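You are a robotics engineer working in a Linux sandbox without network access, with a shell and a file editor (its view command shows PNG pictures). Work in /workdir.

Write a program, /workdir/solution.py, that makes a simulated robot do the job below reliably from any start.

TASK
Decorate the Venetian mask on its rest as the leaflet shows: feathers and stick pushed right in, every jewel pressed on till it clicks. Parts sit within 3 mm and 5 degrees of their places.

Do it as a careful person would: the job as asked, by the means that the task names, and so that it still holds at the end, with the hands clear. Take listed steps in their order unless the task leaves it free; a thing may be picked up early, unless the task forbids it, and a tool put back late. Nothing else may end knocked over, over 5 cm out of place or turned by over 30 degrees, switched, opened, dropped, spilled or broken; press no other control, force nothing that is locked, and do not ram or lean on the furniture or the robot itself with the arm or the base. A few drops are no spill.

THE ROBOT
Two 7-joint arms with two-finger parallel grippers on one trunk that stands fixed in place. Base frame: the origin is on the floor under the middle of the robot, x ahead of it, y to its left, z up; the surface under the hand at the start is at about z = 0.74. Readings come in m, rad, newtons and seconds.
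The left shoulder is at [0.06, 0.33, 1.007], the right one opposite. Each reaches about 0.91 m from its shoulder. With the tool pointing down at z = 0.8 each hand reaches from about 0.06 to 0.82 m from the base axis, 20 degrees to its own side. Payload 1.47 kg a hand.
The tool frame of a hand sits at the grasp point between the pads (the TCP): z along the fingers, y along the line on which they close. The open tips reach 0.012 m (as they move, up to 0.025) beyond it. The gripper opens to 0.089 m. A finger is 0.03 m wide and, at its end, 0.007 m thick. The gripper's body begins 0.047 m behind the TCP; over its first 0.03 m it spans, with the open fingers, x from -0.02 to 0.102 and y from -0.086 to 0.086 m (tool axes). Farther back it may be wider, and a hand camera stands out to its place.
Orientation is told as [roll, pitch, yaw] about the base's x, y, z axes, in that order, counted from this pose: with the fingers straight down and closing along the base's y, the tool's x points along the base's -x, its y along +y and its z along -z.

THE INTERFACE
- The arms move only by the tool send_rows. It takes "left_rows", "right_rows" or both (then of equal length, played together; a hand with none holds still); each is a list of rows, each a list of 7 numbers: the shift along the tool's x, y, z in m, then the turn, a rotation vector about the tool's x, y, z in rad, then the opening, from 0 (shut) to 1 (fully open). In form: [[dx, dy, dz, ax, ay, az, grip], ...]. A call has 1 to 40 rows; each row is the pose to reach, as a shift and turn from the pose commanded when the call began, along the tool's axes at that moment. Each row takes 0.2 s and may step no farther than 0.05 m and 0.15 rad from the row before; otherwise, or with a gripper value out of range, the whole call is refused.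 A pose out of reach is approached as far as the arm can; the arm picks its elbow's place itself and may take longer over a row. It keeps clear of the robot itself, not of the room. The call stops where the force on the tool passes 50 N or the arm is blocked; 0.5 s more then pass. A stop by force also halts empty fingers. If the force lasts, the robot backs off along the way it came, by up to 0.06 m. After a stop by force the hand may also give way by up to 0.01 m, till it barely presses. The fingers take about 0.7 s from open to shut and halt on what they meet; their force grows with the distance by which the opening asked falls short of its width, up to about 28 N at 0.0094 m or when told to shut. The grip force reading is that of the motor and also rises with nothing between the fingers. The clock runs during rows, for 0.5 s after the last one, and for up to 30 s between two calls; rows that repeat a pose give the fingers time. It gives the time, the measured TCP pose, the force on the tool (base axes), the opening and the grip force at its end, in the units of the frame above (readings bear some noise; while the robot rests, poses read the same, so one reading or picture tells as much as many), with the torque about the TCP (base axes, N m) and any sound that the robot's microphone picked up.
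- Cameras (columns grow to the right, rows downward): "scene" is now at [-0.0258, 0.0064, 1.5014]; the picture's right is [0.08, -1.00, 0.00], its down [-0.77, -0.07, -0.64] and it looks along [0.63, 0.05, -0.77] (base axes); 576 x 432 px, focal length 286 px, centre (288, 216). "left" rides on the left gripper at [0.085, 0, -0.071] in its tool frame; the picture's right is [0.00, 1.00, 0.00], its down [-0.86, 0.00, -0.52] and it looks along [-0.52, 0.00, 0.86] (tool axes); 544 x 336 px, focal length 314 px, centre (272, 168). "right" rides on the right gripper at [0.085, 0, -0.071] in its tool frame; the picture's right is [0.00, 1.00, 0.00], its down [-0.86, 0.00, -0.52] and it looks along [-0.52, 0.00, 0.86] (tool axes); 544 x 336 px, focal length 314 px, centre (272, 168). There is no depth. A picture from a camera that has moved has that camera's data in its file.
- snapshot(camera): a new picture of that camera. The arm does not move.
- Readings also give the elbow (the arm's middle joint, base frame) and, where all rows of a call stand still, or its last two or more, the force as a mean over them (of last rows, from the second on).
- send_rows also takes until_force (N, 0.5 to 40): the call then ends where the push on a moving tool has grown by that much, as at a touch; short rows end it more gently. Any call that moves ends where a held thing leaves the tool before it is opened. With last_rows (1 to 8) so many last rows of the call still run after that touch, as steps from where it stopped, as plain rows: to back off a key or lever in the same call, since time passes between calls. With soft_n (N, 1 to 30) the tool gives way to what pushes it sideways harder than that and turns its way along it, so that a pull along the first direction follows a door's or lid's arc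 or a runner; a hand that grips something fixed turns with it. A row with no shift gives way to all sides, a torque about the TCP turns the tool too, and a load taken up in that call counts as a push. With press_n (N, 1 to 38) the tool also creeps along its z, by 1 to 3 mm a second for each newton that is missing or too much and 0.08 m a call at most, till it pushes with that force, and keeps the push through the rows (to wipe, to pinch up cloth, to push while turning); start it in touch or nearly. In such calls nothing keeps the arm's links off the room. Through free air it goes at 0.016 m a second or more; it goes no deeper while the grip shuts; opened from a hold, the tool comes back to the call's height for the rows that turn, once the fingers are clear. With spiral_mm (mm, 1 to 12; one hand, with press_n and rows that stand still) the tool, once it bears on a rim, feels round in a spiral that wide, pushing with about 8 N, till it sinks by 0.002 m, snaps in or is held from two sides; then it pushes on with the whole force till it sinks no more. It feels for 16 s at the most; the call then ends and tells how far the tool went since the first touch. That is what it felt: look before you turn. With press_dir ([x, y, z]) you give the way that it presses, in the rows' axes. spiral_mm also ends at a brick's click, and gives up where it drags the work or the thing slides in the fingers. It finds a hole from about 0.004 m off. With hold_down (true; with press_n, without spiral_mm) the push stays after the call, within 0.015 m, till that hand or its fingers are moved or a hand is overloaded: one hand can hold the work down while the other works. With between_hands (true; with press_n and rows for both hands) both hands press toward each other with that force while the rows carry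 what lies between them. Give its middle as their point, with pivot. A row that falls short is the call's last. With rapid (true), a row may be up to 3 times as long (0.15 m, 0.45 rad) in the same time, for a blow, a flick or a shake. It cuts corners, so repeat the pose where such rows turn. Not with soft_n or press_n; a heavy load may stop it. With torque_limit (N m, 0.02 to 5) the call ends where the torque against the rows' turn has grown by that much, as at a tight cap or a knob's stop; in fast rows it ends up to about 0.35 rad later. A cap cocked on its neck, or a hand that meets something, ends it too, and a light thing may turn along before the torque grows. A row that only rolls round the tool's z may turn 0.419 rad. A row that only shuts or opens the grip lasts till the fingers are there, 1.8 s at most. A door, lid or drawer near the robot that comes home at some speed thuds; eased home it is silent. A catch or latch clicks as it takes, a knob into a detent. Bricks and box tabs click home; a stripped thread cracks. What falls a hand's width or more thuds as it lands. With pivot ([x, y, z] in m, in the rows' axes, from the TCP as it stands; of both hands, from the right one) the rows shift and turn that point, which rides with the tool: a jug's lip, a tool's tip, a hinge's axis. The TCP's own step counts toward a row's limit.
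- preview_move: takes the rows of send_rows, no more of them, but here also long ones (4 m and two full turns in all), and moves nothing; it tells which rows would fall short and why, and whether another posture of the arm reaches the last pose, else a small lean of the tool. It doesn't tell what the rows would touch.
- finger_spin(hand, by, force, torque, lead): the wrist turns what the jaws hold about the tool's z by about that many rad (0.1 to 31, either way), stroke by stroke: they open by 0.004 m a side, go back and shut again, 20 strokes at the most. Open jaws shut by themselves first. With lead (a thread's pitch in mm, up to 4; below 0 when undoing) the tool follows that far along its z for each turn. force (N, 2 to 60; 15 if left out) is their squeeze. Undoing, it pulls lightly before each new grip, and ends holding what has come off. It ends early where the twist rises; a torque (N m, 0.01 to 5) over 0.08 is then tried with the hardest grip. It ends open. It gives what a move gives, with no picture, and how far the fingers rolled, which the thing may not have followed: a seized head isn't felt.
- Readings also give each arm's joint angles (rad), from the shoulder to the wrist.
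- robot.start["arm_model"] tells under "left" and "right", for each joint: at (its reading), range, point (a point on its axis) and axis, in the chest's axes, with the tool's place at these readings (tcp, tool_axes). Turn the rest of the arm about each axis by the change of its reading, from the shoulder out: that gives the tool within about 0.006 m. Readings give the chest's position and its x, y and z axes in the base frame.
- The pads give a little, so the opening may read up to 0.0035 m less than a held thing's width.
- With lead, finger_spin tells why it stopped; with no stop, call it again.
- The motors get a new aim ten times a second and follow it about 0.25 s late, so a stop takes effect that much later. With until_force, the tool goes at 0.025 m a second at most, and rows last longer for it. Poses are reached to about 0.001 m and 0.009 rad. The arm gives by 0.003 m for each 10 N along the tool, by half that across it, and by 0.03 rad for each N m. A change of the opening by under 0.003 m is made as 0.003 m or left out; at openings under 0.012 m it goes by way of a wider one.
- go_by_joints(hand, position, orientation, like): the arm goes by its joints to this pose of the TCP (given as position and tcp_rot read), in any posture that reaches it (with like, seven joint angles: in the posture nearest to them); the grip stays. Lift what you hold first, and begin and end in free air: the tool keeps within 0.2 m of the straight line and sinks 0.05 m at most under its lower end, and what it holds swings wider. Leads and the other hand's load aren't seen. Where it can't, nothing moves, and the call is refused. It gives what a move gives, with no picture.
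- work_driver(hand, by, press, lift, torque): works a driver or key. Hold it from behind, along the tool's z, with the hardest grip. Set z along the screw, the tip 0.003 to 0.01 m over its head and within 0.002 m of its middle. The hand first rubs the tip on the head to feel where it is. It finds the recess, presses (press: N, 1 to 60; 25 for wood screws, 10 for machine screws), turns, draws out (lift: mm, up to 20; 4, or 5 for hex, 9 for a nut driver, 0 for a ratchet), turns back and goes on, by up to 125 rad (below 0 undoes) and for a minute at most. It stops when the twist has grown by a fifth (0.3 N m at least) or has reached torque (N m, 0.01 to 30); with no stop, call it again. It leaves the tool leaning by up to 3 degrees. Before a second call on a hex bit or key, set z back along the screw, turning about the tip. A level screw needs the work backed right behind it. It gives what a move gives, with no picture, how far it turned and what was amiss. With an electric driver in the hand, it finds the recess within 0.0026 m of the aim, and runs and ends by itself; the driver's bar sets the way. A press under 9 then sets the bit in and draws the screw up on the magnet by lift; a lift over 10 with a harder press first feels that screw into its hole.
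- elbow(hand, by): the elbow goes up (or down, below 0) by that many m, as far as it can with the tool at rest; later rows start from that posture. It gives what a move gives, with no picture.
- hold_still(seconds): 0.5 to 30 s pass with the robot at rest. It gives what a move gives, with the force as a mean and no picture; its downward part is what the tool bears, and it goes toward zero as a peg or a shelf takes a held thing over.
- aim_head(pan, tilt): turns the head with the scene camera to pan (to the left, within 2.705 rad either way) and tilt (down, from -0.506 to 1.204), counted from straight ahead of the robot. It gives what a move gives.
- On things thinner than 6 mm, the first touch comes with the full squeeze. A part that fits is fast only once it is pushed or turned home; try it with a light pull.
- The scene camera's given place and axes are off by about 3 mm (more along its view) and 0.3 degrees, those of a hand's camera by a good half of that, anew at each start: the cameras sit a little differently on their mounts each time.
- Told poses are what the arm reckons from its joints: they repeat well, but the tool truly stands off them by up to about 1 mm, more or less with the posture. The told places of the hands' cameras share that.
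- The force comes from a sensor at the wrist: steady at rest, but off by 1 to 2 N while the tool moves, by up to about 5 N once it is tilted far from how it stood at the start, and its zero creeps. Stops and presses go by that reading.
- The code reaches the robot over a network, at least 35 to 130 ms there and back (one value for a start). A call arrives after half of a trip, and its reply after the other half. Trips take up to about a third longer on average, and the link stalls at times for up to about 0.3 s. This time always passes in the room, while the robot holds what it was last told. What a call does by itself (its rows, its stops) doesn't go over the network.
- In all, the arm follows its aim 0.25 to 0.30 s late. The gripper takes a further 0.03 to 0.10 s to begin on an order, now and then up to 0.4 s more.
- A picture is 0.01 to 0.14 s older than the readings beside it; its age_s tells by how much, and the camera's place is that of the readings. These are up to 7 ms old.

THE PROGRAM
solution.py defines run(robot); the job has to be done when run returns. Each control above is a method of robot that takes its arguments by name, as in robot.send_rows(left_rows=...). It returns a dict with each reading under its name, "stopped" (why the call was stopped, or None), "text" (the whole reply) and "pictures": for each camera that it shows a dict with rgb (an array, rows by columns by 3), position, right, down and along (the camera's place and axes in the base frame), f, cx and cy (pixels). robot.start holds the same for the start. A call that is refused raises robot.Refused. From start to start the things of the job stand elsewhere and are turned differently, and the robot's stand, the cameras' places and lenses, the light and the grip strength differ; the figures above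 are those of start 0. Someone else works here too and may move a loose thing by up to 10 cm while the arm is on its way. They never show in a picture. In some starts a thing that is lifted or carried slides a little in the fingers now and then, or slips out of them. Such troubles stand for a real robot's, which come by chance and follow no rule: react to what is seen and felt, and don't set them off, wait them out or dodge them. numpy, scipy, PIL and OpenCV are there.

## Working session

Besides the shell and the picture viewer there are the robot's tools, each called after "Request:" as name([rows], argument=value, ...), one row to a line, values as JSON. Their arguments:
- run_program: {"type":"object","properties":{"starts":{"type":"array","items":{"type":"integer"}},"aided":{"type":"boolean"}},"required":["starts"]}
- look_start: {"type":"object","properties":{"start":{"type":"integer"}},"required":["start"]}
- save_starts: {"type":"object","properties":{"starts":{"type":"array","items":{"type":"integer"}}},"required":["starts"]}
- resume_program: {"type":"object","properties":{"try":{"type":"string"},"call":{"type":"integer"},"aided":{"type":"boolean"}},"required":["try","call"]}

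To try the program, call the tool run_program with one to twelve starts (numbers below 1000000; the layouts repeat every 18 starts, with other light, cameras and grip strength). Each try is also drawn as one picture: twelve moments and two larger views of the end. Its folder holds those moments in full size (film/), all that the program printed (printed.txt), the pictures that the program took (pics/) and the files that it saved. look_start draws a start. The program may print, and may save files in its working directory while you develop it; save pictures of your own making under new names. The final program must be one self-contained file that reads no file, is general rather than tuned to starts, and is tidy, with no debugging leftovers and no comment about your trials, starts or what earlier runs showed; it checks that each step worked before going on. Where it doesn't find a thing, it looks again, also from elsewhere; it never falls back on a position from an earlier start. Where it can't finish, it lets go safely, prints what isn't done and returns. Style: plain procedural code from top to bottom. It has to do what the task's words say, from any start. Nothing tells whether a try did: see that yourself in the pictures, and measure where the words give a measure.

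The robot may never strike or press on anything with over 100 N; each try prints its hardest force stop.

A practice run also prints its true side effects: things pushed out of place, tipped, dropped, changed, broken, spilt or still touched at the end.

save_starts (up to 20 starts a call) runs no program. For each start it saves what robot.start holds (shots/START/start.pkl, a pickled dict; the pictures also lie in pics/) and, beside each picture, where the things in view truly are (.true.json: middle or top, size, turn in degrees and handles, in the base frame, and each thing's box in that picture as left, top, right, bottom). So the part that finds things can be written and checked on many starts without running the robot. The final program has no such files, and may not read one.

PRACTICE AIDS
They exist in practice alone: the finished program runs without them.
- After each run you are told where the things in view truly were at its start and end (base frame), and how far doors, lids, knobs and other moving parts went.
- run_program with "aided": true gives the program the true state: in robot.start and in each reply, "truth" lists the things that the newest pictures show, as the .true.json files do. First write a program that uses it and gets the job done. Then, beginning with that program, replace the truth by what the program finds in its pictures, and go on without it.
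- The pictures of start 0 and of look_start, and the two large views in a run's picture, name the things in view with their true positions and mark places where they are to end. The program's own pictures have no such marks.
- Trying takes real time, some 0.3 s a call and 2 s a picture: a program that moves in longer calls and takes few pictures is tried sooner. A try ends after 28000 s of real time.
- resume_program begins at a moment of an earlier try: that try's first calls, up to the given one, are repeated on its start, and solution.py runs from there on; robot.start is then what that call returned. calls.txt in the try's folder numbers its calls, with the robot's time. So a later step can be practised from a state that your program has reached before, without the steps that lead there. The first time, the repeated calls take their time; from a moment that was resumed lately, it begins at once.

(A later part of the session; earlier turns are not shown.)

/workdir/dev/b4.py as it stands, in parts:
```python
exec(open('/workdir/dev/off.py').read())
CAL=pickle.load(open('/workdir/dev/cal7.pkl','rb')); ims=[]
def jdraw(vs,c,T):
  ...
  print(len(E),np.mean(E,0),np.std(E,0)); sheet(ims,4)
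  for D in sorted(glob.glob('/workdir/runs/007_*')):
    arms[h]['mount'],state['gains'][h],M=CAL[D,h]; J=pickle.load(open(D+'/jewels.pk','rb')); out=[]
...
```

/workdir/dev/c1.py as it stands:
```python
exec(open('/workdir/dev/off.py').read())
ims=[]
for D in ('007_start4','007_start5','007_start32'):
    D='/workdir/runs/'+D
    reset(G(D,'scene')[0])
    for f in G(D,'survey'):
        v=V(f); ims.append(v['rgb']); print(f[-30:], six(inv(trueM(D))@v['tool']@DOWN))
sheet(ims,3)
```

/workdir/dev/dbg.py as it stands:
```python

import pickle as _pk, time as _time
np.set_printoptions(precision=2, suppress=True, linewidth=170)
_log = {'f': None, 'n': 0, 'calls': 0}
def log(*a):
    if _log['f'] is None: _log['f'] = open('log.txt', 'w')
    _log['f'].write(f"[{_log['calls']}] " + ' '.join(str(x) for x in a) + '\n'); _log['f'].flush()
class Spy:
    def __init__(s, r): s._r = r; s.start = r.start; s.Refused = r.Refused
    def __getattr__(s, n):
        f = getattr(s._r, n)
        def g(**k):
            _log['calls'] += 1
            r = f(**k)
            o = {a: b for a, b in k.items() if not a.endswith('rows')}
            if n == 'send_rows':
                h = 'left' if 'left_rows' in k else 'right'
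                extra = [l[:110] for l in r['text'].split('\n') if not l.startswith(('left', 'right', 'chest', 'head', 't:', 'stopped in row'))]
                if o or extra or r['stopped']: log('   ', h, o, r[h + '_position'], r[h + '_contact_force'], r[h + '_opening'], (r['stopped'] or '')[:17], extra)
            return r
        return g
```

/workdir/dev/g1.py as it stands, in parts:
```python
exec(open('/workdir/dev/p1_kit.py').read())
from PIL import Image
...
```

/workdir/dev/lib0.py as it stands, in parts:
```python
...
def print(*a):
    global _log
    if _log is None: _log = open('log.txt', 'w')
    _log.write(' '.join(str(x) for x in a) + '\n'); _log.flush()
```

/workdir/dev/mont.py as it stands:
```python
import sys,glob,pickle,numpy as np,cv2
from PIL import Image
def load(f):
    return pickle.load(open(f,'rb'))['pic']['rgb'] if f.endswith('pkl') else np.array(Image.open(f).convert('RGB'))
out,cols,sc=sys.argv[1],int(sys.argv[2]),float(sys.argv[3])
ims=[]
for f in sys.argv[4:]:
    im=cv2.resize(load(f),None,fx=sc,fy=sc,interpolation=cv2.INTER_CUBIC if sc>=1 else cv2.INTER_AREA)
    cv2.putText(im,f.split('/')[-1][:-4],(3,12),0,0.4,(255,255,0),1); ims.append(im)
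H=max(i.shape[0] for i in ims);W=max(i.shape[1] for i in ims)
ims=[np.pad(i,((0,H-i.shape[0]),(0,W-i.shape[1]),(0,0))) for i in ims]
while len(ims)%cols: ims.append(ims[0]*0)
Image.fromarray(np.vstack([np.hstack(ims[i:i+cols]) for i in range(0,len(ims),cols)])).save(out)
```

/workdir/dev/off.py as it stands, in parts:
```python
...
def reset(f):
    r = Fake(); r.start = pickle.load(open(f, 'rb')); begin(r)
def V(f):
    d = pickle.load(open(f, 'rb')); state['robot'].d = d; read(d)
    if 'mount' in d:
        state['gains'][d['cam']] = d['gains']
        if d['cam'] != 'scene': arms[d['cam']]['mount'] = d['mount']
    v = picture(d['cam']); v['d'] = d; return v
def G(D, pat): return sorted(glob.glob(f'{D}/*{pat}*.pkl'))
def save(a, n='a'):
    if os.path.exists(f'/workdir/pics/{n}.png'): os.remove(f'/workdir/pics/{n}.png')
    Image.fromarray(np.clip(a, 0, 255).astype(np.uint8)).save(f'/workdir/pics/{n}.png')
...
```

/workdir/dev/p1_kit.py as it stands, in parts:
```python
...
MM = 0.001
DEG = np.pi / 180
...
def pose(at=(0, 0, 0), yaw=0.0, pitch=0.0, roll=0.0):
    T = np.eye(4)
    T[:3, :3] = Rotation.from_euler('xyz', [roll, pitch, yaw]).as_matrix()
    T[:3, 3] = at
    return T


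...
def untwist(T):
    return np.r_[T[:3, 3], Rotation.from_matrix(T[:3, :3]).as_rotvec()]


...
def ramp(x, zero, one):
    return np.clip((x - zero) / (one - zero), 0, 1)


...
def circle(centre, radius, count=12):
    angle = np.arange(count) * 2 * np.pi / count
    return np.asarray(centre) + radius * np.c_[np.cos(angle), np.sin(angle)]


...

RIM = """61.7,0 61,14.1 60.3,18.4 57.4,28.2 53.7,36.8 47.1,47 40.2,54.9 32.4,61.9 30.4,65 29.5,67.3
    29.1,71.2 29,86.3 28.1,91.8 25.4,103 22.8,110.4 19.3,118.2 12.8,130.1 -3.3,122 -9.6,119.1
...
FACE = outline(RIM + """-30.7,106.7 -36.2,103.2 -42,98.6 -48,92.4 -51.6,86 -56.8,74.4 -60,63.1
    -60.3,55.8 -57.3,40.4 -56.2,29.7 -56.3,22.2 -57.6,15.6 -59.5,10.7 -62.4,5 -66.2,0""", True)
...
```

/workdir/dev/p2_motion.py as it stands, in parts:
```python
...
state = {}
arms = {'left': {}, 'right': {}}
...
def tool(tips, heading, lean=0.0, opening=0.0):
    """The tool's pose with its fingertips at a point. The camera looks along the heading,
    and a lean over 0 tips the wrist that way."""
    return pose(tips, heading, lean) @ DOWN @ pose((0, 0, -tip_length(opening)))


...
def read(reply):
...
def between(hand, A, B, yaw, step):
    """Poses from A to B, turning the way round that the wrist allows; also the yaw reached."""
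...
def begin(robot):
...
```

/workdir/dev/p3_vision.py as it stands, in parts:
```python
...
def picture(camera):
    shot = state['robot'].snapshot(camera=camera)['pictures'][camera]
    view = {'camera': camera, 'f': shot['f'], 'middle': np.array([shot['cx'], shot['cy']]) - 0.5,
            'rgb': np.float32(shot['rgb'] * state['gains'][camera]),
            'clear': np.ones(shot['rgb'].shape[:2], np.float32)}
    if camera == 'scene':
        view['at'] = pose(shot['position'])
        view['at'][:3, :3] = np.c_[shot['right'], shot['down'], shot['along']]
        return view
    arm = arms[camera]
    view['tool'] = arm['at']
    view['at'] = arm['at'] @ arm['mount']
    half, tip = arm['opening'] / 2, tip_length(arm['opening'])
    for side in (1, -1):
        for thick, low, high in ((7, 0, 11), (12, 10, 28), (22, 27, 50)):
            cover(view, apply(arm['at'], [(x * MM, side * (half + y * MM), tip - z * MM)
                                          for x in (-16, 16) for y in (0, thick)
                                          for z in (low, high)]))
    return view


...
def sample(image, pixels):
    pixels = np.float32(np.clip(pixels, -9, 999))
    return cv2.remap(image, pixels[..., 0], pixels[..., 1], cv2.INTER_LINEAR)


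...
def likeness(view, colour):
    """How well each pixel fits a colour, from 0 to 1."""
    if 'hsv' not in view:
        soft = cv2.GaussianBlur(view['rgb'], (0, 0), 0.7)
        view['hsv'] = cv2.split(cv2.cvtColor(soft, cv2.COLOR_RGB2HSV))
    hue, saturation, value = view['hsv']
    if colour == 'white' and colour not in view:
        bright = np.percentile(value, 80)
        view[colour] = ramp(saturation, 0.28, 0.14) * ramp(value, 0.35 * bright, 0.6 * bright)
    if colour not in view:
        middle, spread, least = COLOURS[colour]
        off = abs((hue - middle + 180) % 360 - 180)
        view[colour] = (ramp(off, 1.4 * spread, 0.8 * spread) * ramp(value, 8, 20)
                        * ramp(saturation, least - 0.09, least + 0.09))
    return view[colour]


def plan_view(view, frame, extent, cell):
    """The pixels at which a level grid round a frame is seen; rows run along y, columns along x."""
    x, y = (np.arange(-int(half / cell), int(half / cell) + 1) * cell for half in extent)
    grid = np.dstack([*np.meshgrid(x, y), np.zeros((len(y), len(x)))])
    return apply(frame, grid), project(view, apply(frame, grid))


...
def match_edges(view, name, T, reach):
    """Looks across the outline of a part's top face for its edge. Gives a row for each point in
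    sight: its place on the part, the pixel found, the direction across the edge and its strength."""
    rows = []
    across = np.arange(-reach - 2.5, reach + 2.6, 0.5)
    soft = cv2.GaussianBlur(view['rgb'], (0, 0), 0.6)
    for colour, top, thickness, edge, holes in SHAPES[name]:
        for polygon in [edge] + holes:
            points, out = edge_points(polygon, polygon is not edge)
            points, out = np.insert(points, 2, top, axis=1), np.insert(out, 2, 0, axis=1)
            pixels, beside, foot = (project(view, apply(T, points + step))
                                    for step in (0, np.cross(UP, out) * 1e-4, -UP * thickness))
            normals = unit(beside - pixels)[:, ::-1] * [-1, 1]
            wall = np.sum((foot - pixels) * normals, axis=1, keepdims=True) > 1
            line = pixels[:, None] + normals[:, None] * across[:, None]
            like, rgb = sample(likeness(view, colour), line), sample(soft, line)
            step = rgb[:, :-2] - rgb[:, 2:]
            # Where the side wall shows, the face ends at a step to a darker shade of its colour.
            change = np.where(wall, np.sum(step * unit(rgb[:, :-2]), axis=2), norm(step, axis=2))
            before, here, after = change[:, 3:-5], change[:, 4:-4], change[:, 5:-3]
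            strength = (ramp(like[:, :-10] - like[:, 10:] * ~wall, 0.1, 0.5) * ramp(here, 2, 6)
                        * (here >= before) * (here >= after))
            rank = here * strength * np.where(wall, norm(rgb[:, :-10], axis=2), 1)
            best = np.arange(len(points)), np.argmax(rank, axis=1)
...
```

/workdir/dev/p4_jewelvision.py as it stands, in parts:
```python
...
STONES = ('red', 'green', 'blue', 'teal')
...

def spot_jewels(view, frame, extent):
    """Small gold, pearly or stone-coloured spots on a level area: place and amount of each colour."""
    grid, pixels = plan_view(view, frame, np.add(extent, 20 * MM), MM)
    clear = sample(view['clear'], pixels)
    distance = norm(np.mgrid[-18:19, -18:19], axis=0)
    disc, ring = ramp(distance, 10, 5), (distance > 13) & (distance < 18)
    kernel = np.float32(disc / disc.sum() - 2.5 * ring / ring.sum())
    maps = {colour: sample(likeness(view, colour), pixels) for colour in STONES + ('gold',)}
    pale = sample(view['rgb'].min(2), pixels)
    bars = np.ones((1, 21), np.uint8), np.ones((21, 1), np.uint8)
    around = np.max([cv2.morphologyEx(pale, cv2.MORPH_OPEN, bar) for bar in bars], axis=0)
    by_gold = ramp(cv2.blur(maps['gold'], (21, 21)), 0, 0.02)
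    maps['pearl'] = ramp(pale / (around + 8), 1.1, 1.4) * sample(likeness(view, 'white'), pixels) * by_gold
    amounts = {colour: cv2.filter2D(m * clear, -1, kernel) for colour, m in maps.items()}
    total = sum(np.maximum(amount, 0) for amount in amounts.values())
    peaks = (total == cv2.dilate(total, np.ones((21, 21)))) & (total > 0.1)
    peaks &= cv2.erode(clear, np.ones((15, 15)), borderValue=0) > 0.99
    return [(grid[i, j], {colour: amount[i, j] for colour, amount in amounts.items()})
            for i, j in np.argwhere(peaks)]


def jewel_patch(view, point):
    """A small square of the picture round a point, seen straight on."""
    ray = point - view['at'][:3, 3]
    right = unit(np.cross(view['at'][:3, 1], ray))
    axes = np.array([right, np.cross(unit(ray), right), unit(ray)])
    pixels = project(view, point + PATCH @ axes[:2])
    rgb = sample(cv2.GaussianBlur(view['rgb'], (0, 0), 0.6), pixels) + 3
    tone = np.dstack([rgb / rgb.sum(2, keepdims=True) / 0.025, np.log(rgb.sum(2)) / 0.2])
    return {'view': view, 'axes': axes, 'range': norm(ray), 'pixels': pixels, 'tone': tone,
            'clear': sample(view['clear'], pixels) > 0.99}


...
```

View /workdir/pics/a.png

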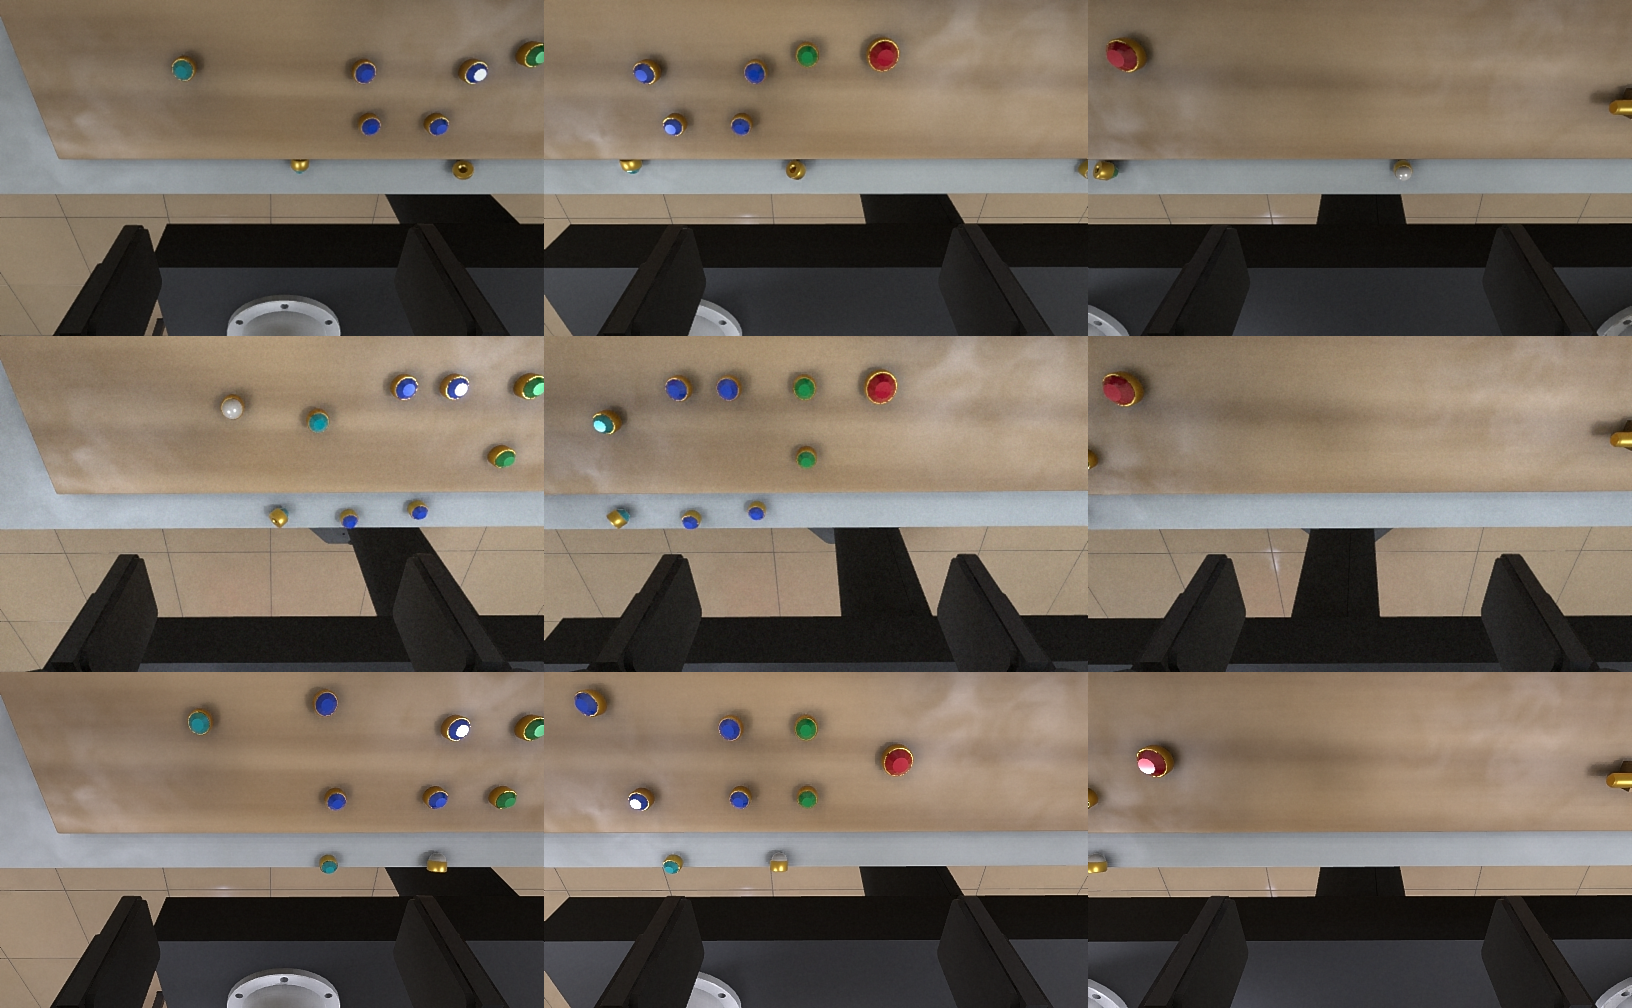

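```bash
cd /workdir/dev; ls ../runs/012_start0/*hover*.pkl ../runs/011_start0/*hover*.pkl | sed 's/.*runs//' | tr '\n' ' '; python3 mont.py ../pics/m1.png 3 1 $(ls ../runs/011_start0/*hover*.pkl | head -3) $(ls ../runs/012_start0/*hover*.pkl | head -9); grep -n "touch" -B8 -A3 ../runs/007_start4/solution.py | tail -40; python3 - <<'E'
import pickle,glob
TRUE = {4:(.477,.08),5:(.577,.03),24:(.527,.03),7:(.577,.03),31:(.477,.08),32:(.477,.08)}
for s in TRUE:
    J=pickle.load(open(f'/workdir/runs/007_start{s}/jewels.pk','rb'))
    print(s,[(t['name'][:6],round((t['centre'][0]-TRUE[s][0])*1e3),round((t['centre'][1]-TRUE[s][1])*1e3),t['tilt']) for t in J if t['centre'][2]<.752 or t['tilt']])
print(J[0])
E
```

```text
/011_start0/s002_right_stick-hover.pkl /011_start0/s007_right_teal-feather-hover.pkl /011_start0/s012_right_orange-feather-hover.pkl /011_start0/s017_right_purple-feather-hover.pkl /011_start0/s022_left_crown-hover.pkl /012_start0/s002_left_crown-hover.pkl /012_start0/s007_left_left-brow-hover.pkl /012_start0/s012_right_right-brow-hover.pkl /012_start0/s017_right_right-frill-hover.pkl /012_start0/s022_left_left-frill-hover.pkl /012_start0/s027_left_petal-hover.pkl /012_start0/s034_left_red-hover.pkl /012_start0/s038_left_pearl-hover.pkl /012_start0/s042_left_green-hover.pkl /012_start0/s046_left_green-hover.pkl /012_start0/s050_left_blue-hover.pkl /012_start0/s054_left_blue-hover.pkl /012_start0/s058_left_blue-hover.pkl /012_start0/s062_left_blue-hover.pkl 238-    if abs(b[2] - middle) > np.pi + (0.6 if abs(b[2] - a[2]) < 0.3 else 0.05):
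239-        b[2] = middle + wrap(b[2] - middle)
240-    count = int(max(norm(way) / step, norm(b - a) / min(0.13, 12 * step))) + 1
241-    shares = np.arange(1, count + 1) / count
242-    return [pose(A[:3, 3] + way * s, *(a + (b - a) * s)[::-1]) @ DOWN for s in shares], b[2]
243-
244-
245-def move(hand, *targets, opening=None, step=35 * MM, rest=0, **options):
246:    """Moves through the targets; tells whether a touch ended the move."""
247-    arm = arms[hand]
248-    if opening is not None:
249-        arm['grip'] = float(np.clip(opening / WIDE, 0, 1))
--
332-    read(robot.aim_head(pan=0.0, tilt=0.98)); snap('scene', 'all')
333-    for hand in ('right', 'left'):
334-        s = SIDE[hand]; az = from_shoulder(hand, M[:3, 3])[1]
335-        for turn, h, ahead in ((300, 70, 0), (210, 70, 0), (120, 70, 0), (45, 25, 20)):
336-            y = az + s * turn * DEG
337-            travel(hand, tool(apply(M @ pose(yaw=y), [ahead*MM, 0, h*MM]), y), WIDE); snap(hand, 'cal')
338-        travel(hand, tool(apply(M, [-.025, 0, .02]), y), 0)
339-        move(hand, tool(apply(M, [-.025, 0, .005]), y))
340:        move(hand, tool(apply(M, [-.025, 0, -.006]), y), step=MM, until_force=2.5); snap(hand, 'touch'); log(arms[hand]['at'][2,3], arms[hand]['force'])
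341-        if hand == 'right':
342-            L = [('purple feather', 129, -242, 90), ('orange feather', 75, -299, -90), ('teal feather', 21, -242, -90), ('stick', -144, -290, -90),
343-                 ('right brow', -49+25, -335-38, -90), ('right frill', -51-11, -205+3, -46)]
4 [('white ', -202, -111, 0), ('green ', -201, 116, 128), ('teal j', -195, 242, 90)]
5 [('blue j', -208, 147, 0), ('teal j', -212, 255, 128), ('blue j', -216, 200, 0)]
24 [('green ', -220, 74, 0), ('white ', -220, -69, 0), ('blue j', -204, 184, 0)]
7 [('white ', -202, -47, 0), ('blue j', -202, 156, 128), ('teal j', -213, 307, 0)]
31 [('blue j', -208, 195, 128)]
32 [('white ', -218, 131, 117), ('teal j', -221, 217, 0)]
{'name': 'red jewel', 'centre': [0.343, 0.13, 0.758], 'size': [0.019, 0.019, 0.014], 'yaw': 126.0, 'tilt': 0, 'foot_top_z': [0.751, 0.765]}
```

View /workdir/pics/m1.png

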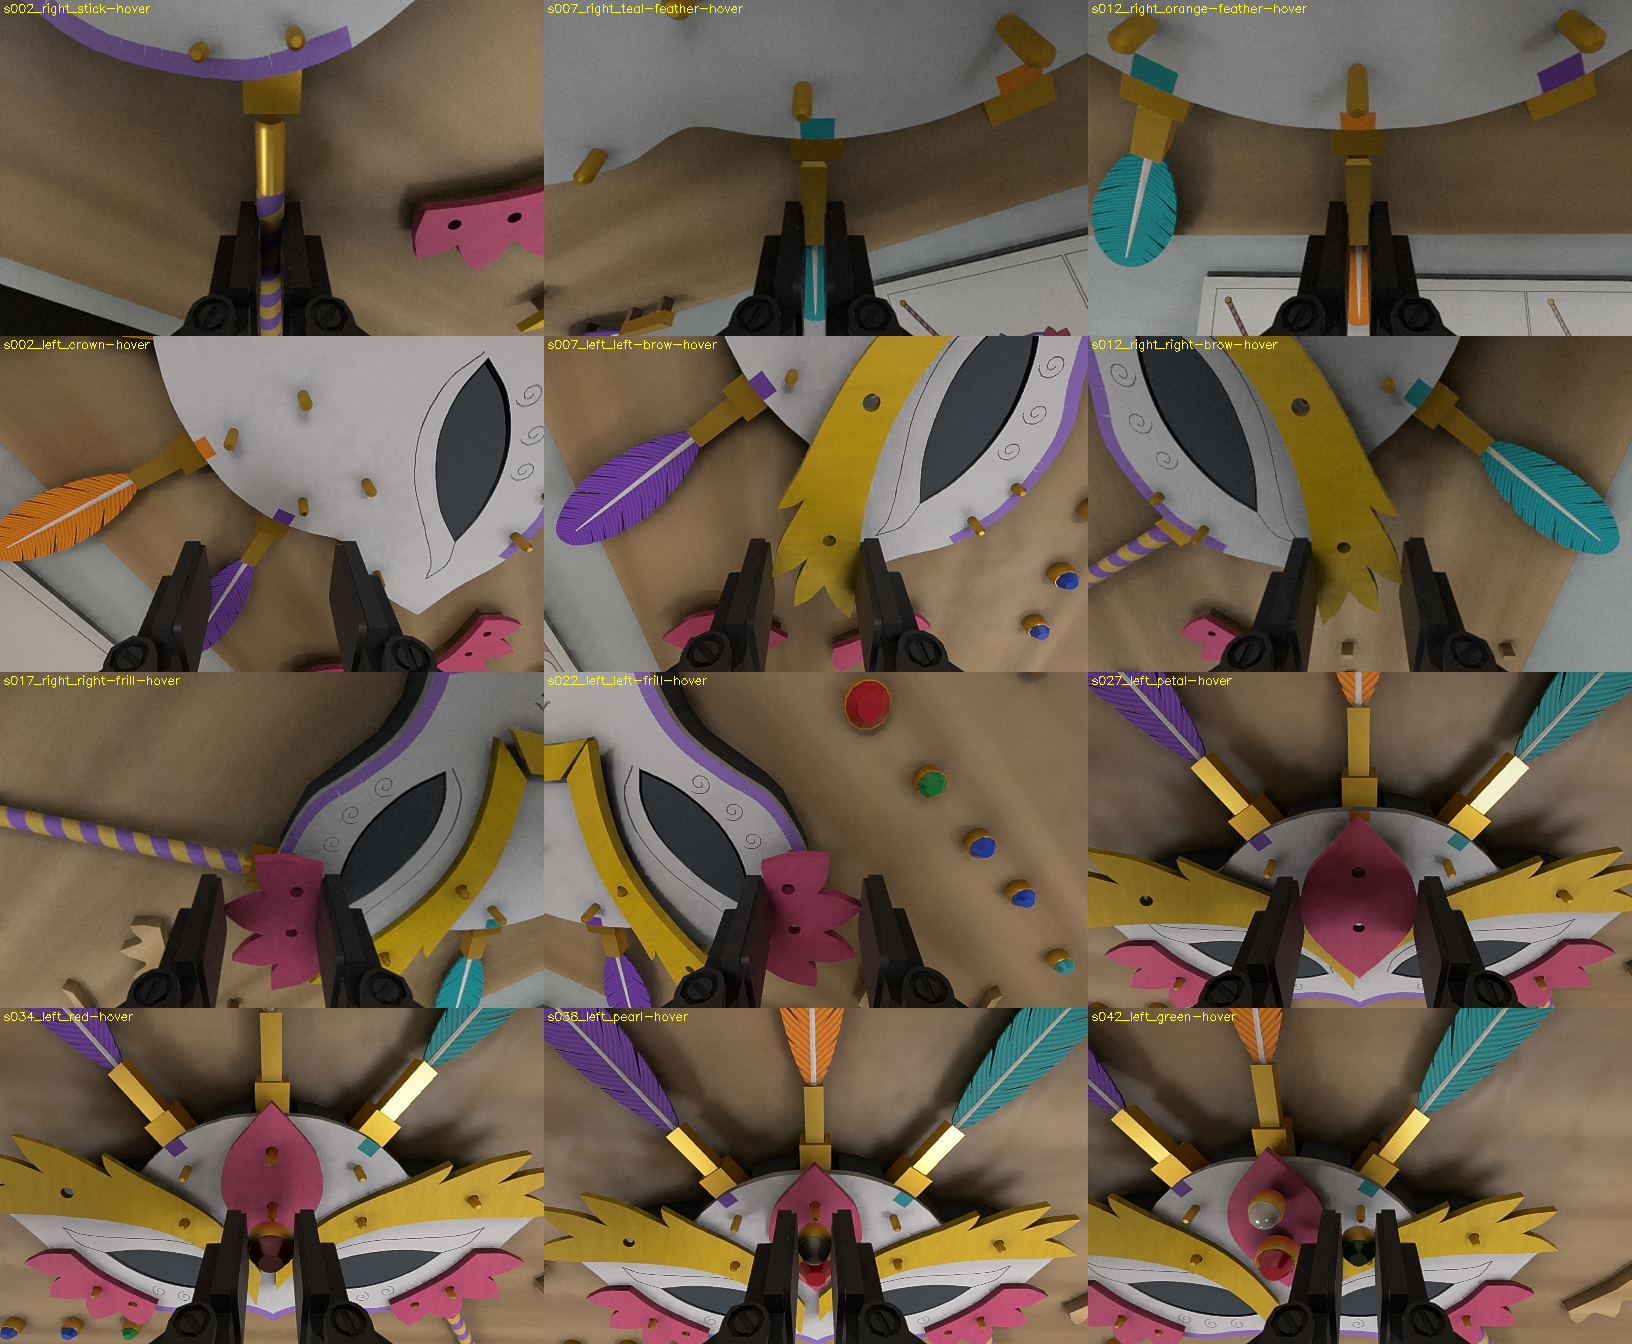

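```bash
cd /workdir/dev; head -6 ../runs/011_start0/log.txt | cut -c1-200; sed -n 6,22p ../runs/011_start0/log.txt | cut -c1-200; cat > c1.py <<'E'
exec(open('/workdir/dev/off.py').read())
CAL=pickle.load(open('/workdir/dev/cal7.pkl','rb')); acc=[];w=[]
for D in sorted(glob.glob('/workdir/runs/007_*')):
    reset(G(D,'scene')[0])
    for h in ('left','right'):
        arms[h]['mount'],state['gains'][h],M=CAL[D,h]
        for f in G(D,h+'_cal'):
            v=V(f); g,px=plan_view(v,M@pose((.05,0,0)),(.03,.07),.125*MM)
            c=sample(v['clear'],px); acc.append(sample(v['rgb'],px)*c[...,None]); w.append(c)
im=np.ascontiguousarray((np.sum(acc,0)/(np.sum(w,0)[...,None]+1e-6)).transpose(1,0,2))
for x in range(20,81,5): cv2.line(im,(0,(x-20)*8),(8,(x-20)*8),(255,0,0)); cv2.putText(im,str(x),(10,(x-20)*8+4),0,.35,(255,0,0))
for y in range(-70,71,5):
    cv2.putText(im,str(y),((y+70)*8-8,20),0,.35,(255,0,0))
    for x in range(20,81,5): cv2.circle(im,((y+70)*8,(x-20)*8),1,(255,0,0),-1)
cv2.polylines(im,[np.int32(np.round((FACE[:,::-1]+[.07,-.02])*8000))],True,(0,255,0),1)
save(im)
E
python3 c1.py
```

```text
[0] [477. 130. 777.]
[7] 1 2.2 [-0.5  0.  -0.1] [ 0.5 -0.2  0. ] [-0.1 -0.1 -0. ] [ 0.5 -0.3 -0.4] [-0.1 -0.3  0.5] [ 0.5 -0.5 -0.1]
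[13] 1 4 [ 0.1 -0.1  0.2] [ 0.1 -0.1 -0.4] [-0.3  0.3  0. ] [-0.4 -0.8 -0.1] [-0.5 -0.4 -0. ] [ 0.1 -0.4  0.1]
[19] 1 10 [-0.4 -0.  -0.1] [-0.1  0.8  1.6] [-0.1  0.4  0.4] [ 0.3 -0.1  0.9] [0.3 0.3 0.3] [ 0.6 -0.   0.6]
[25] 3 3 [-0.3 -0.3 -0.2] [ 0.2 -0.7 -0.1] [-0.5  0.1  0. ] [ 0.2 -0.4 -0.1] [ 0.1 -0.1 -0.4] [ 0.  -0.3  0.7]
[31] 1 1.1 [-0.9 -0.4  0.2] [-0.2 -0.4  0.1] [-0.5 -0.1  0.2] [-0.1 -0.1  0.6] [-0.6 -0.2  0.1] [-0.1 -0.   0.5]
[31] 1 1.1 [-0.9 -0.4  0.2] [-0.2 -0.4  0.1] [-0.5 -0.1  0.2] [-0.1 -0.1  0.6] [-0.6 -0.2  0.1] [-0.1 -0.   0.5]
[33]       truth gold stick [0.333, -0.181, 0.765] -180.0 0 [0.758, 0.772]
[35] stick grip 0.0085 [0.1 0.3 0.1] 27.4
[37]       truth gold stick [0.333, -0.181, 0.816] -180.0 0 [0.809, 0.823]
[39]       truth gold stick [0.351, -0.017, 0.766] 122.0 0 [0.758, 0.773]
[40]     right {'until_force': 5} [0.3972, 0.0108, 0.7834] [-1.0, -0.6, -0.2] 0.0085 stopped in row 22 []
[40] stick 5 depth [-23.88   0.68  -0.13]
[41]     right {'until_force': 9} [0.3973, 0.0109, 0.7832] [-0.9, -0.8, 0.2] 0.0085 stopped in row 5  []
[41] stick 9 depth [-23.97   0.69  -0.48]
[42]       truth gold stick [0.375, -0.003, 0.766] 122.0 0 [0.758, 0.773]
[42]       truth card mask [0.477, 0.131, 0.775] -89.0 0 [0.758, 0.791]
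[45]       truth gold stick [0.374, -0.003, 0.762] 122.0 3 [0.751, 0.773]
[45]       truth card mask [0.477, 0.131, 0.774] -89.0 0 [0.758, 0.791]
[47]       truth teal feather [0.498, -0.148, 0.765] -180.0 0 [0.761, 0.769]
[49] teal feather grip 0.0081 [0.1 0.7 0.1] 27.5
[51]       truth teal feather [0.498, -0.148, 0.815] -180.0 1 [0.811, 0.82]
[53]       truth teal feather [0.601, 0.038, 0.765] -124.0 1 [0.761, 0.77]
```

View /workdir/pics/a.png

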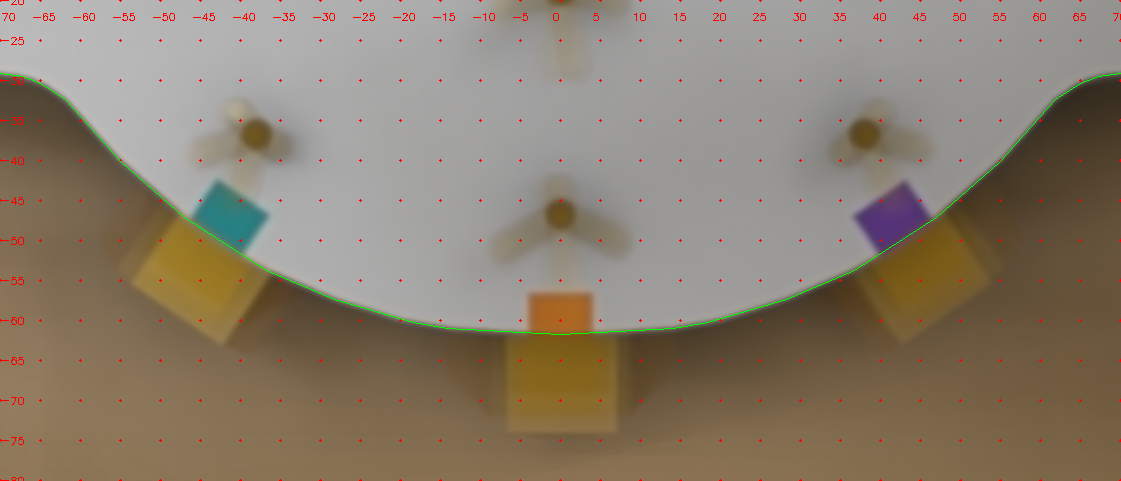

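```bash
cd /workdir/dev; grep -n "red grip" ../runs/012_start0/log.txt | head -1; sed -n '/red grip/,$p' ../runs/012_start0/log.txt | grep -v truth | cut -c1-170 | sed 's/stopped in row/row/; s/until_force/uf/' | head -42
python3 - <<'E'
import re
s=open('p1_kit.py').read()
old=s[s.index('RIM = """'):s.index('FACE = ')]
new='''RIM = """56.6,0 56.6,4 61.6,4 61,14.1 60.3,18.4 57.4,28.2 53.7,36.8 51.7,39.8 46.8,36.5 42.4,43
    47.4,46.4 40.2,54.9 32.4,61.9 30.4,65 29.5,67.3 29.1,71.2 29,86.3 28.1,91.8 25.4,103 22.8,110.4
    19.3,118.2 12.8,130.1 -3.3,122 -9.6,119.1 -14.7,117.4 -26.6,114 -33.2,111.3 """
'''
open('p1_kit.py','w').write(s.replace(old,new))
E
cat > t8.py <<'E'
def run(robot):
    begin(robot)
    first=True
    for hand in ('left','right'):
      for mx,my in ((.427,-.07),(.477,.13),(.477,.08),(.577,.03),(.577,-.07)):
        for sy in (-30,100,250):
            out=''
            for hd in range(0,360,20):
                T=tool((mx-.135,my+sy*MM,.765),hd*DEG,60*DEG,14*MM)
                A=tool((mx-.135,my+sy*MM,.755),hd*DEG,0,14*MM)
                ps,y=between(hand,arms[hand]['aim'],A,arms[hand]['yaw'],.2)
                ps=ps[::-6][::-1]+[tool((mx-.135,my+sy*MM,.76),hd*DEG,30*DEG,14*MM),T]
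                r=robot.preview_move(**{hand+'_rows':[untwist(inv(arms[hand]['aim'])@P).tolist()+[.2] for P in ps]})
                log(hand,mx,my,sy,hd,r['text'][:400].replace('\n',' '))
      break
E
cat p1_kit.py p2_motion.py dbg.py t8.py | sed 's/    first=True/    park("right")/' > ../solution.py
```

```text
57:[92] red grip 0.019 0.0189 [ 0.2 -0.1  0.3] 28.0
[92] red grip 0.019 0.0189 [ 0.2 -0.1  0.3] 28.0
[96]     left {'uf': 3} [0.4952, 0.1299, 0.8142] [0.4, -0.2, 0.4] 0.0189 row 8  []
[96] red at [ 0.5  -0.22 -3.  ]
[97]     left {'uf': 8} [0.4954, 0.1299, 0.8142] [-0.3, -0.3, 0.7] 0.0189 row 6  []
[97] red at [ 0.7  -0.22 -3.  ]
[98]     left {'uf': 16} [0.4957, 0.1298, 0.8142] [0.2, -0.1, 0.6] 0.0189 row 9  []
[98] red at [ 1.  -0.4 -3. ]
[99]     left {'uf': 35} [0.4973, 0.1299, 0.8071] [1.8, -2.0, 0.5] 0.0189 row 22 ['heard: snap']
[99] red at [  2.65  -0.38 -10.1 ]
[103] upper middle white pearl stud (0.3, 0.413, 0.758) 0
[107] pearl grip 0.014 0.0141 [ 0.1 -0.2  0.3] 28.1
[111]     left {'uf': 3} [0.5229, 0.1305, 0.8152] [-0.1, -0.5, 0.3] 0.0141 row 6  []
[111] pearl at [ 0.15  0.25 -1.97]
[112]     left {'press_n': 30, 'spiral_mm': 3} [0.5221, 0.129, 0.8145] [0.2, -0.1, 0.2] 0.0141 row 2  ['the left tool went since the first touch: [-0.0012, -0.
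[112] pearl at [ 0.26 -1.46 -2.65]
[116] right crown green jewel (0.362, 0.237, 0.757) 0
[120] green grip 0.014 0.0141 [ 0.  -0.5  0.1] 27.9
[124]     left {'uf': 3} [0.5127, 0.0918, 0.8104] [0.4, -0.8, 0.5] 0.0141 row 8  []
[124] green at [ 0.03 -0.4  -2.77]
[125]     left {'uf': 8} [0.513, 0.0917, 0.8104] [0.1, -0.2, 0.4] 0.0141 row 6  []
[125] green at [ 0.33 -0.5  -2.77]
[126]     left {'uf': 16} [0.513, 0.0913, 0.8104] [0.0, 0.0, 0.8] 0.0141 row 10 []
[126] green at [ 0.33 -0.9  -2.77]
[127]     left {'uf': 35} [0.5136, 0.0913, 0.8075] [-0.6, -0.2, 3.5] 0.0141 row 21 []
[127] green at [ 0.9  -0.98 -5.67]
[131] left crown green jewel (0.305, 0.222, 0.757) 0
[135] green grip 0.014 0.0137 [-0.1 -0.2  0.6] 28.0
[139]     left {'uf': 3} [0.5122, 0.1672, 0.8102] [-0.3, -0.1, 0.2] 0.0137 row 8  []
[139] green at [-0.6  -1.05 -2.97]
[140]     left {'press_n': 30, 'spiral_mm': 3} [0.5117, 0.1672, 0.805] [-0.6, -0.3, 1.7] 0.0137 row 2  ['the left tool went since the first touch: [-0.0008, 0.
[140] green at [-2.36  0.2  -8.1 ]
[144] right inner brow blue jewel (0.362, 0.282, 0.757) 0
[148] blue grip 0.014 0.0141 [0.  0.  0.2] 28.0
[152]     left {'uf': 3} [0.4871, 0.0881, 0.8095] [-0.1, -0.4, 0.4] 0.0141 row 8  []
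[152] blue at [ 0.4  -0.05 -3.67]
[153]     left {'uf': 8} [0.4873, 0.088, 0.8095] [-0.5, 0.1, 1.0] 0.0141 row 6  []
[153] blue at [ 0.6  -0.15 -3.67]
[154]     left {'uf': 16} [0.4871, 0.0878, 0.8083] [-0.4, -0.3, 0.7] 0.0141 row 9  ['heard: snap']
[154] blue at [ 0.4  -0.35 -4.87]
[155]     left {'uf': 35} [0.4876, 0.0878, 0.8074] [-0.3, 0.0, 1.3] 0.0141 row 18 []
[155] blue at [ 0.9  -0.48 -5.77]
[159] left inner brow blue jewel (0.296, 0.308, 0.757) 0
```

Request:
run_program(starts=[0], aided=true)

```text
start 0: the program ran to its end; ended at 46 s after 271 calls; force stops 0; side effects: none; picture: runs/016_start0/film.png
truly, at the start (base frame, m): lilac crown middle [0.563, 0.46, 0.761], turned -90.0 degrees; pink petal middle [0.566, 0.328, 0.761], turned -90.0 degrees; left yellow brow middle [0.444, 0.465, 0.761], turned -90.0 degrees; left pink frill middle [0.466, 0.335, 0.761], turned -90.0 degrees; right yellow brow middle [0.428, -0.205, 0.761], turned -90.0 degrees; right pink frill middle [0.426, -0.075, 0.761], turned -90.0 degrees; purple feather middle [0.606, -0.148, 0.765], turned -180.0 degrees; orange feather middle [0.552, -0.205, 0.765], turned -180.0 degrees; teal feather middle [0.498, -0.148, 0.765], turned -180.0 degrees; gold stick middle [0.333, -0.181, 0.765], turned -180.0 degrees; red jewel middle [0.363, 0.192, 0.758], turned -90.0 degrees; card mask middle [0.477, 0.13, 0.774], turned -90.0 degrees; mask work board middle [0.458, 0.13, 0.758], turned -90.0 degrees; mask leaflet middle [0.784, 0.237, 0.873], turned -93.0 degrees
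truly, at the end (base frame, m): lilac crown middle [0.563, 0.46, 0.761], turned -90.0 degrees; pink petal middle [0.566, 0.328, 0.761], turned -90.0 degrees; left yellow brow middle [0.444, 0.465, 0.761], turned -90.0 degrees; left pink frill middle [0.466, 0.335, 0.761], turned -90.0 degrees; right yellow brow middle [0.428, -0.205, 0.761], turned -90.0 degrees; right pink frill middle [0.426, -0.075, 0.761], turned -90.0 degrees; purple feather middle [0.606, -0.148, 0.765], turned -180.0 degrees; orange feather middle [0.552, -0.205, 0.765], turned -180.0 degrees; teal feather middle [0.498, -0.148, 0.765], turned -180.0 degrees; gold stick middle [0.333, -0.181, 0.765], turned -180.0 degrees; red jewel middle [0.363, 0.192, 0.758], turned -90.0 degrees; red tape gun middle [0.487, -0.636, 0.769], turned 10.0 degrees; card mask middle [0.477, 0.13, 0.774], turned -90.0 degrees; brown carton left bottom flap middle [0.408, -0.81, 0.748], turned to 0.0 degrees (shut 90.0, open 0.0); mask work board middle [0.458, 0.13, 0.758], turned -90.0 degrees; brown carton front bottom flap middle [0.404, -0.845, 0.742], turned to 0.0 degrees (shut 90.0, open 0.0)
truly, parts that move: brown carton left bottom flap turns from 90 (shut) to 0 (open) degrees: 0 at the start, 0 to 0 on the way, 0 at the end; brown carton front bottom flap turns from 90 (shut) to 0 (open) degrees: 0 at the start, 0 to 0 on the way, 0 at the end
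```

```bash
cd /workdir; sed -n '1p;8p;10p;14p' runs/016_start0/log.txt | cut -c1-420; cut -d' ' -f7- runs/016_start0/log.txt | sed 's/[-0-9.]\+/N/g' | sort | uniq -c | sort -rn | cut -c1-260 | head -8; python3 - <<'E'
import pickle
d=pickle.load(open('/workdir/shots/0/start.pkl','rb'))
m=d['arm_model']['left']
for j in (m['joints'] if 'joints' in m else m): print(j)
E
```

```text
[0] left 0.427 -0.07 -30 0 every row is in reach
[0] left 0.427 -0.07 -30 140 every row is in reach
[0] left 0.427 -0.07 -30 180 every row is in reach
[0] left 0.427 -0.07 -30 260 left hand would fall short: row 5, 6, 8 (row 5: joint 7 at its end (1 is at the shoulder); short by 0.012 m and 0.768 rad; another posture of the arm reaches the last pose)
    154 every row is in reach
     30 left hand would fall short: row N, N, N, N (row N: joint N, N at its end (N is at the shoulder); short by N m and N rad; another posture of the arm reaches the last pose)
     26 left hand would fall short: row N, N, N (row N: joint N at its end (N is at the shoulder); short by N m and N rad; another posture of the arm reaches the last pose)
     15 left hand would fall short: row N, N, N, N (row N: joint N at its end (N is at the shoulder); short by N m and N rad; another posture of the arm reaches the last pose)
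     13 left hand would fall short: row N, N, N (row N: joint N, N at its end (N is at the shoulder); short by N m and N rad; another posture of the arm reaches the last pose)
      7 left hand would fall short: row N (row N: the arm would meet the robot's body; short by N m and N rad; no clear posture reaches the last pose from here; it does with the tool turned by [N, N, N] rad about the base axes)
      4 left hand would fall short: row N, N, N, N, N (row N: joint N, N at its end (N is at the shoulder); short by N m and N rad; another posture of the arm reaches the last pose)
      4 left hand would fall short: row N (row N: the arm is stretched; short by N m and N rad; no clear posture reaches the last pose from here; it does with the tool turned by [N, N, N] rad about the base axes)
at
range
point
axis
slides
tcp
tool_axes
```

```bash
cd /workdir; python3 - <<'E'
import pickle
R={}
for l in open('runs/016_start0/log.txt'):
    w=l.split(); R.setdefault(tuple(w[2:5]),[]).append('o' if 'every row' in l else 'a' if 'another posture' in l else 'B' if 'body' in l else 's' if 'stretched' in l else 'x')
print(' '*18,''.join(f'{h:4d}' for h in range(0,360,20)))
for k,v in R.items(): print(f"{' '.join(k):18s}",''.join(f'{c:>4s}' for c in v))
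d=pickle.load(open('/workdir/shots/0/start.pkl','rb')); print(d['arm_model']['left']['range'])
E
sed -n 14,18p runs/016_start0/log.txt | cut -c1-200
```

```text
                      0  20  40  60  80 100 120 140 160 180 200 220 240 260 280 300 320 340
0.427 -0.07 -30       o   o   o   o   o   o   o   o   o   o   x   x   x   a   x   x   s   o
0.427 -0.07 100       o   o   o   o   o   o   o   o   o   o   a   a   a   a   a   a   o   o
0.427 -0.07 250       o   o   o   o   o   o   o   B   B   o   a   a   a   a   a   a   a   o
0.477 0.13 -30        o   o   o   o   o   o   o   B   o   o   a   a   a   a   a   a   o   o
0.477 0.13 100        o   o   o   o   o   o   o   o   B   o   a   a   a   a   a   a   a   o
0.477 0.13 250        o   o   o   o   o   o   o   o   o   B   x   a   a   a   a   a   a   a
0.477 0.08 -30        o   o   o   o   o   o   o   o   o   o   a   a   a   a   a   a   o   o
0.477 0.08 100        o   o   o   o   o   o   o   o   B   o   a   a   a   a   a   a   a   o
0.477 0.08 250        o   o   o   o   o   o   o   o   o   B   a   a   a   a   a   a   a   a
0.577 0.03 -30        o   o   o   o   o   o   o   o   o   o   a   a   a   a   x   x   x   s
0.577 0.03 100        o   o   o   o   o   o   o   o   o   o   a   a   a   a   a   a   a   o
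0.577 0.03 250        o   o   o   o   o   o   o   o   o   o   a   a   a   a   a   a   a   a
0.577 -0.07 -30       s   o   o   o   o   o   o   o   o   o   a   a   a   x   x   x   x   s
0.577 -0.07 100       o   o   o   o   o   o   o   o   o   o   a   a   a   a   a   x   x   s
0.577 -0.07 250       o   o   o   o   o   o   o   o   o   o   a   a   a   a   a   a   a   o
[[-3.05433, 3.05433], [-2.02458, 2.05949], [-3.05433, 3.05433], [-0.05236, 3.15905], [-3.05433, 3.05433], [-1.65806, 3.10669], [-3.05433, 3.05433]]
[0] left 0.427 -0.07 -30 260 left hand would fall short: row 5, 6, 8 (row 5: joint 7 at its end (1 is at the shoulder); short by 0.012 m and 0.768 rad; another posture of the arm reaches the last pose
[0] left 0.427 -0.07 -30 280 left hand would fall short: row 5, 6, 7, 8, 9 (row 5: joint 2, 7 at its end (1 is at the shoulder); short by 0.019 m and 1.274 rad; no clear posture reaches the last pose 
[0] left 0.427 -0.07 -30 300 left hand would fall short: row 4 (row 4: joint 7 at its end (1 is at the shoulder); short by 0.004 m and 0.157 rad; no clear posture reaches the last pose from here; it d
[0] left 0.427 -0.07 -30 320 left hand would fall short: row 3 (row 3: the arm is stretched; short by 0.002 m and 0.122 rad; no clear posture reaches the last pose from here; it does with the tool tur
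[0] left 0.427 -0.07 -30 340 every row is in reach
```

```bash
cd /workdir/dev; python3 - <<'E'
s=open('p4_jewelvision.py').read()
a=s.index('def spot_jewels'); b=s.index('def jewel_patch')
new='''def background(image):
    """A plan view without what is no larger than a jewel."""
    bars = np.ones((1, 21), np.uint8), np.ones((21, 1), np.uint8)
    return np.max([cv2.morphologyEx(image, cv2.MORPH_OPEN, bar) for bar in bars], axis=0)


def spot_jewels(view, frame, extent):
    """Small gold, pearly or stone-coloured spots on a level area: place and amount of each colour."""
    grid, pixels = plan_view(view, frame, np.add(extent, 20 * MM), MM)
    clear, rgb = sample(view['clear'], pixels), sample(view['soft'], pixels)
    distance = norm(np.mgrid[-18:19, -18:19], axis=0)
    disc, ring = ramp(distance, 10, 5), (distance > 13) & (distance < 18)
    kernel = np.float32(disc / disc.sum() - 2.5 * ring / ring.sum())
    maps = {colour: sample(likeness(view, colour), pixels) for colour in STONES + ('gold',)}
    warm, pale = (rgb[..., :2].min(2) - rgb[..., 2]) / (rgb.max(2) + 10), rgb.min(2)
    maps['gold'] = np.maximum(maps['gold'], ramp(warm - background(warm), 0.06, 0.25))
    maps['pearl'] = (ramp(pale / (background(pale) + 8), 1.1, 1.4) * sample(likeness(view, 'white'), pixels)
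                     * ramp(cv2.blur(maps['gold'], (21, 21)), 0, 0.02))
    amounts = {colour: cv2.filter2D(m * clear, -1, kernel) for colour, m in maps.items()}
    total = sum(np.maximum(amount, 0) for amount in amounts.values())
    peaks = (total == cv2.dilate(total, np.ones((21, 21)))) & (total > 0.1)
    peaks &= cv2.erode(clear, np.ones((15, 15)), borderValue=0) > 0.99
    return [(grid[i, j], {colour: amount[i, j] for colour, amount in amounts.items()})
            for i, j in np.argwhere(peaks)]


'''
s=s[:a]+new+s[b:]
s=s.replace("sample(cv2.GaussianBlur(view['rgb'], (0, 0), 0.6), pixels) + 3","sample(view['soft'], pixels) + 3").replace("view['soft']","view['rgb']")
open('p4_jewelvision.py','w').write(s)
s=open('p3_vision.py').read()
s=s.replace("""            'rgb': np.float32(shot['rgb'] * state['gains'][camera]),
""","""            'rgb': cv2.GaussianBlur(np.float32(shot['rgb'] * state['gains'][camera]), (0, 0), 0.6),
""")
s=s.replace("""        soft = cv2.GaussianBlur(view['rgb'], (0, 0), 0.7)
        view['hsv'] = cv2.split(cv2.cvtColor(soft, cv2.COLOR_RGB2HSV))""","""        view['hsv'] = cv2.split(cv2.cvtColor(view['rgb'], cv2.COLOR_RGB2HSV))""")
s=s.replace("""    soft = cv2.GaussianBlur(view['rgb'], (0, 0), 0.6)
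""","").replace("sample(soft, line)","sample(view['rgb'], line)")
open('p3_vision.py','w').write(s)
E
python3 b4.py
```

```text
start24 green jewel 0 [0. 0.] | green [-0.52  1.57 -2.27] 0 0.57 0.5
start24 white pearl stud 0 [-2.  1.] | pearl [ 1.04  1.7  -3.84] 0 0.19 0.5
start31 white pearl stud 0 [ 1. -1.] | pearl [-0.01  0.19 -1.26] 0 0.23 0.5
start31 blue jewel 128 [2. 1.] | pearl [ 2.26  0.72 -2.05] 180 0.66 0.5
start32 blue jewel 0 [-1.  1.] | blue [ 0.54  1.81 -4.6 ] 0 0.0 0.5
start32 white pearl stud 117 [-3.  1.] | pearl [-2.92  0.99 -3.38] 180 0.54 0.5
_start4 white pearl stud 0 [ 0. -2.] | pearl [ 0.08  0.25 -1.74] 0 0.19 0.5
_start4 green jewel 128 [1. 2.] | green [-0.35  1.   -1.83] 129 0.58 0.5
_start5 white pearl stud 0 [-1.  0.] | pearl [-0.98  0.09 -0.53] 0 0.59 0.5
_start5 teal jewel 128 [-1.  3.] | teal [ 0.16  0.34 -1.03] 127 0.49 0.5
_start7 white pearl stud 0 [ 0. -1.] | pearl [-0.52  1.33 -2.88] 0 0.19 0.6
_start7 blue jewel 128 [3. 0.] | blue [ 0.52  0.45 -0.65] 129 0.57 0.5
25 [-0.29  0.39  0.28  0.    0.58] [0.55 0.49 0.68 0.   0.03]
start24 9 [('?', array([-218.,  242.]), 'teal', 0.25, 0.4), ('white pearl stud', 0, 'green', 0.0, 0.47), ('?', array([-217.,  237.]), 'teal', 0.3, 0.39)] missed []
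start31 10 [('blue jewel', 0, 'pearl', 0.23, 0.17), ('blue jewel', 128, 'blue', 0.0, 0.87), ('white pearl stud', 0, 'pearl', 0.0, 0.34), ('blue jewel', 128, 'blue', 0.0, 0.89), ('white pearl stud', 0, 'pearl', 0.01, 0.28)] missed ['blue jewel']
start32 11 [('white pearl stud', 117, 'pearl', 0.0, 0.74), ('white pearl stud', 117, 'pearl', 0.0, 0.57)] missed ['blue jewel']
_start4 10 [('green jewel', 128, 'green', 0.0, 0.82), ('teal jewel', 90, 'teal', 0.0, 0.45), ('green jewel', 128, 'green', 0.0, 0.81), ('teal jewel', 90, 'teal', 0.02, 0.57), ('white pearl stud', 0, 'pearl', 0.04, 0.28)] missed []
_start5 10 [('blue jewel', 0, 'pearl', 0.24, 0.18), ('teal jewel', 128, 'teal', 0.0, 0.74), ('teal jewel', 128, 'teal', 0.1, 0.65)] missed []
_start7 10 [('blue jewel', 0, 'pearl', 0.22, 0.19), ('blue jewel', 128, 'pearl', 0.0, 0.8), ('white pearl stud', 0, 'red', 0.0, 0.39), ('blue jewel', 128, 'green', 0.0, 0.76), ('?', array([-146., -250.]), 'pearl', 0.0, 0.74), ('white pearl stud', 0, 'pearl', 0.03, 0.21)] missed []
```

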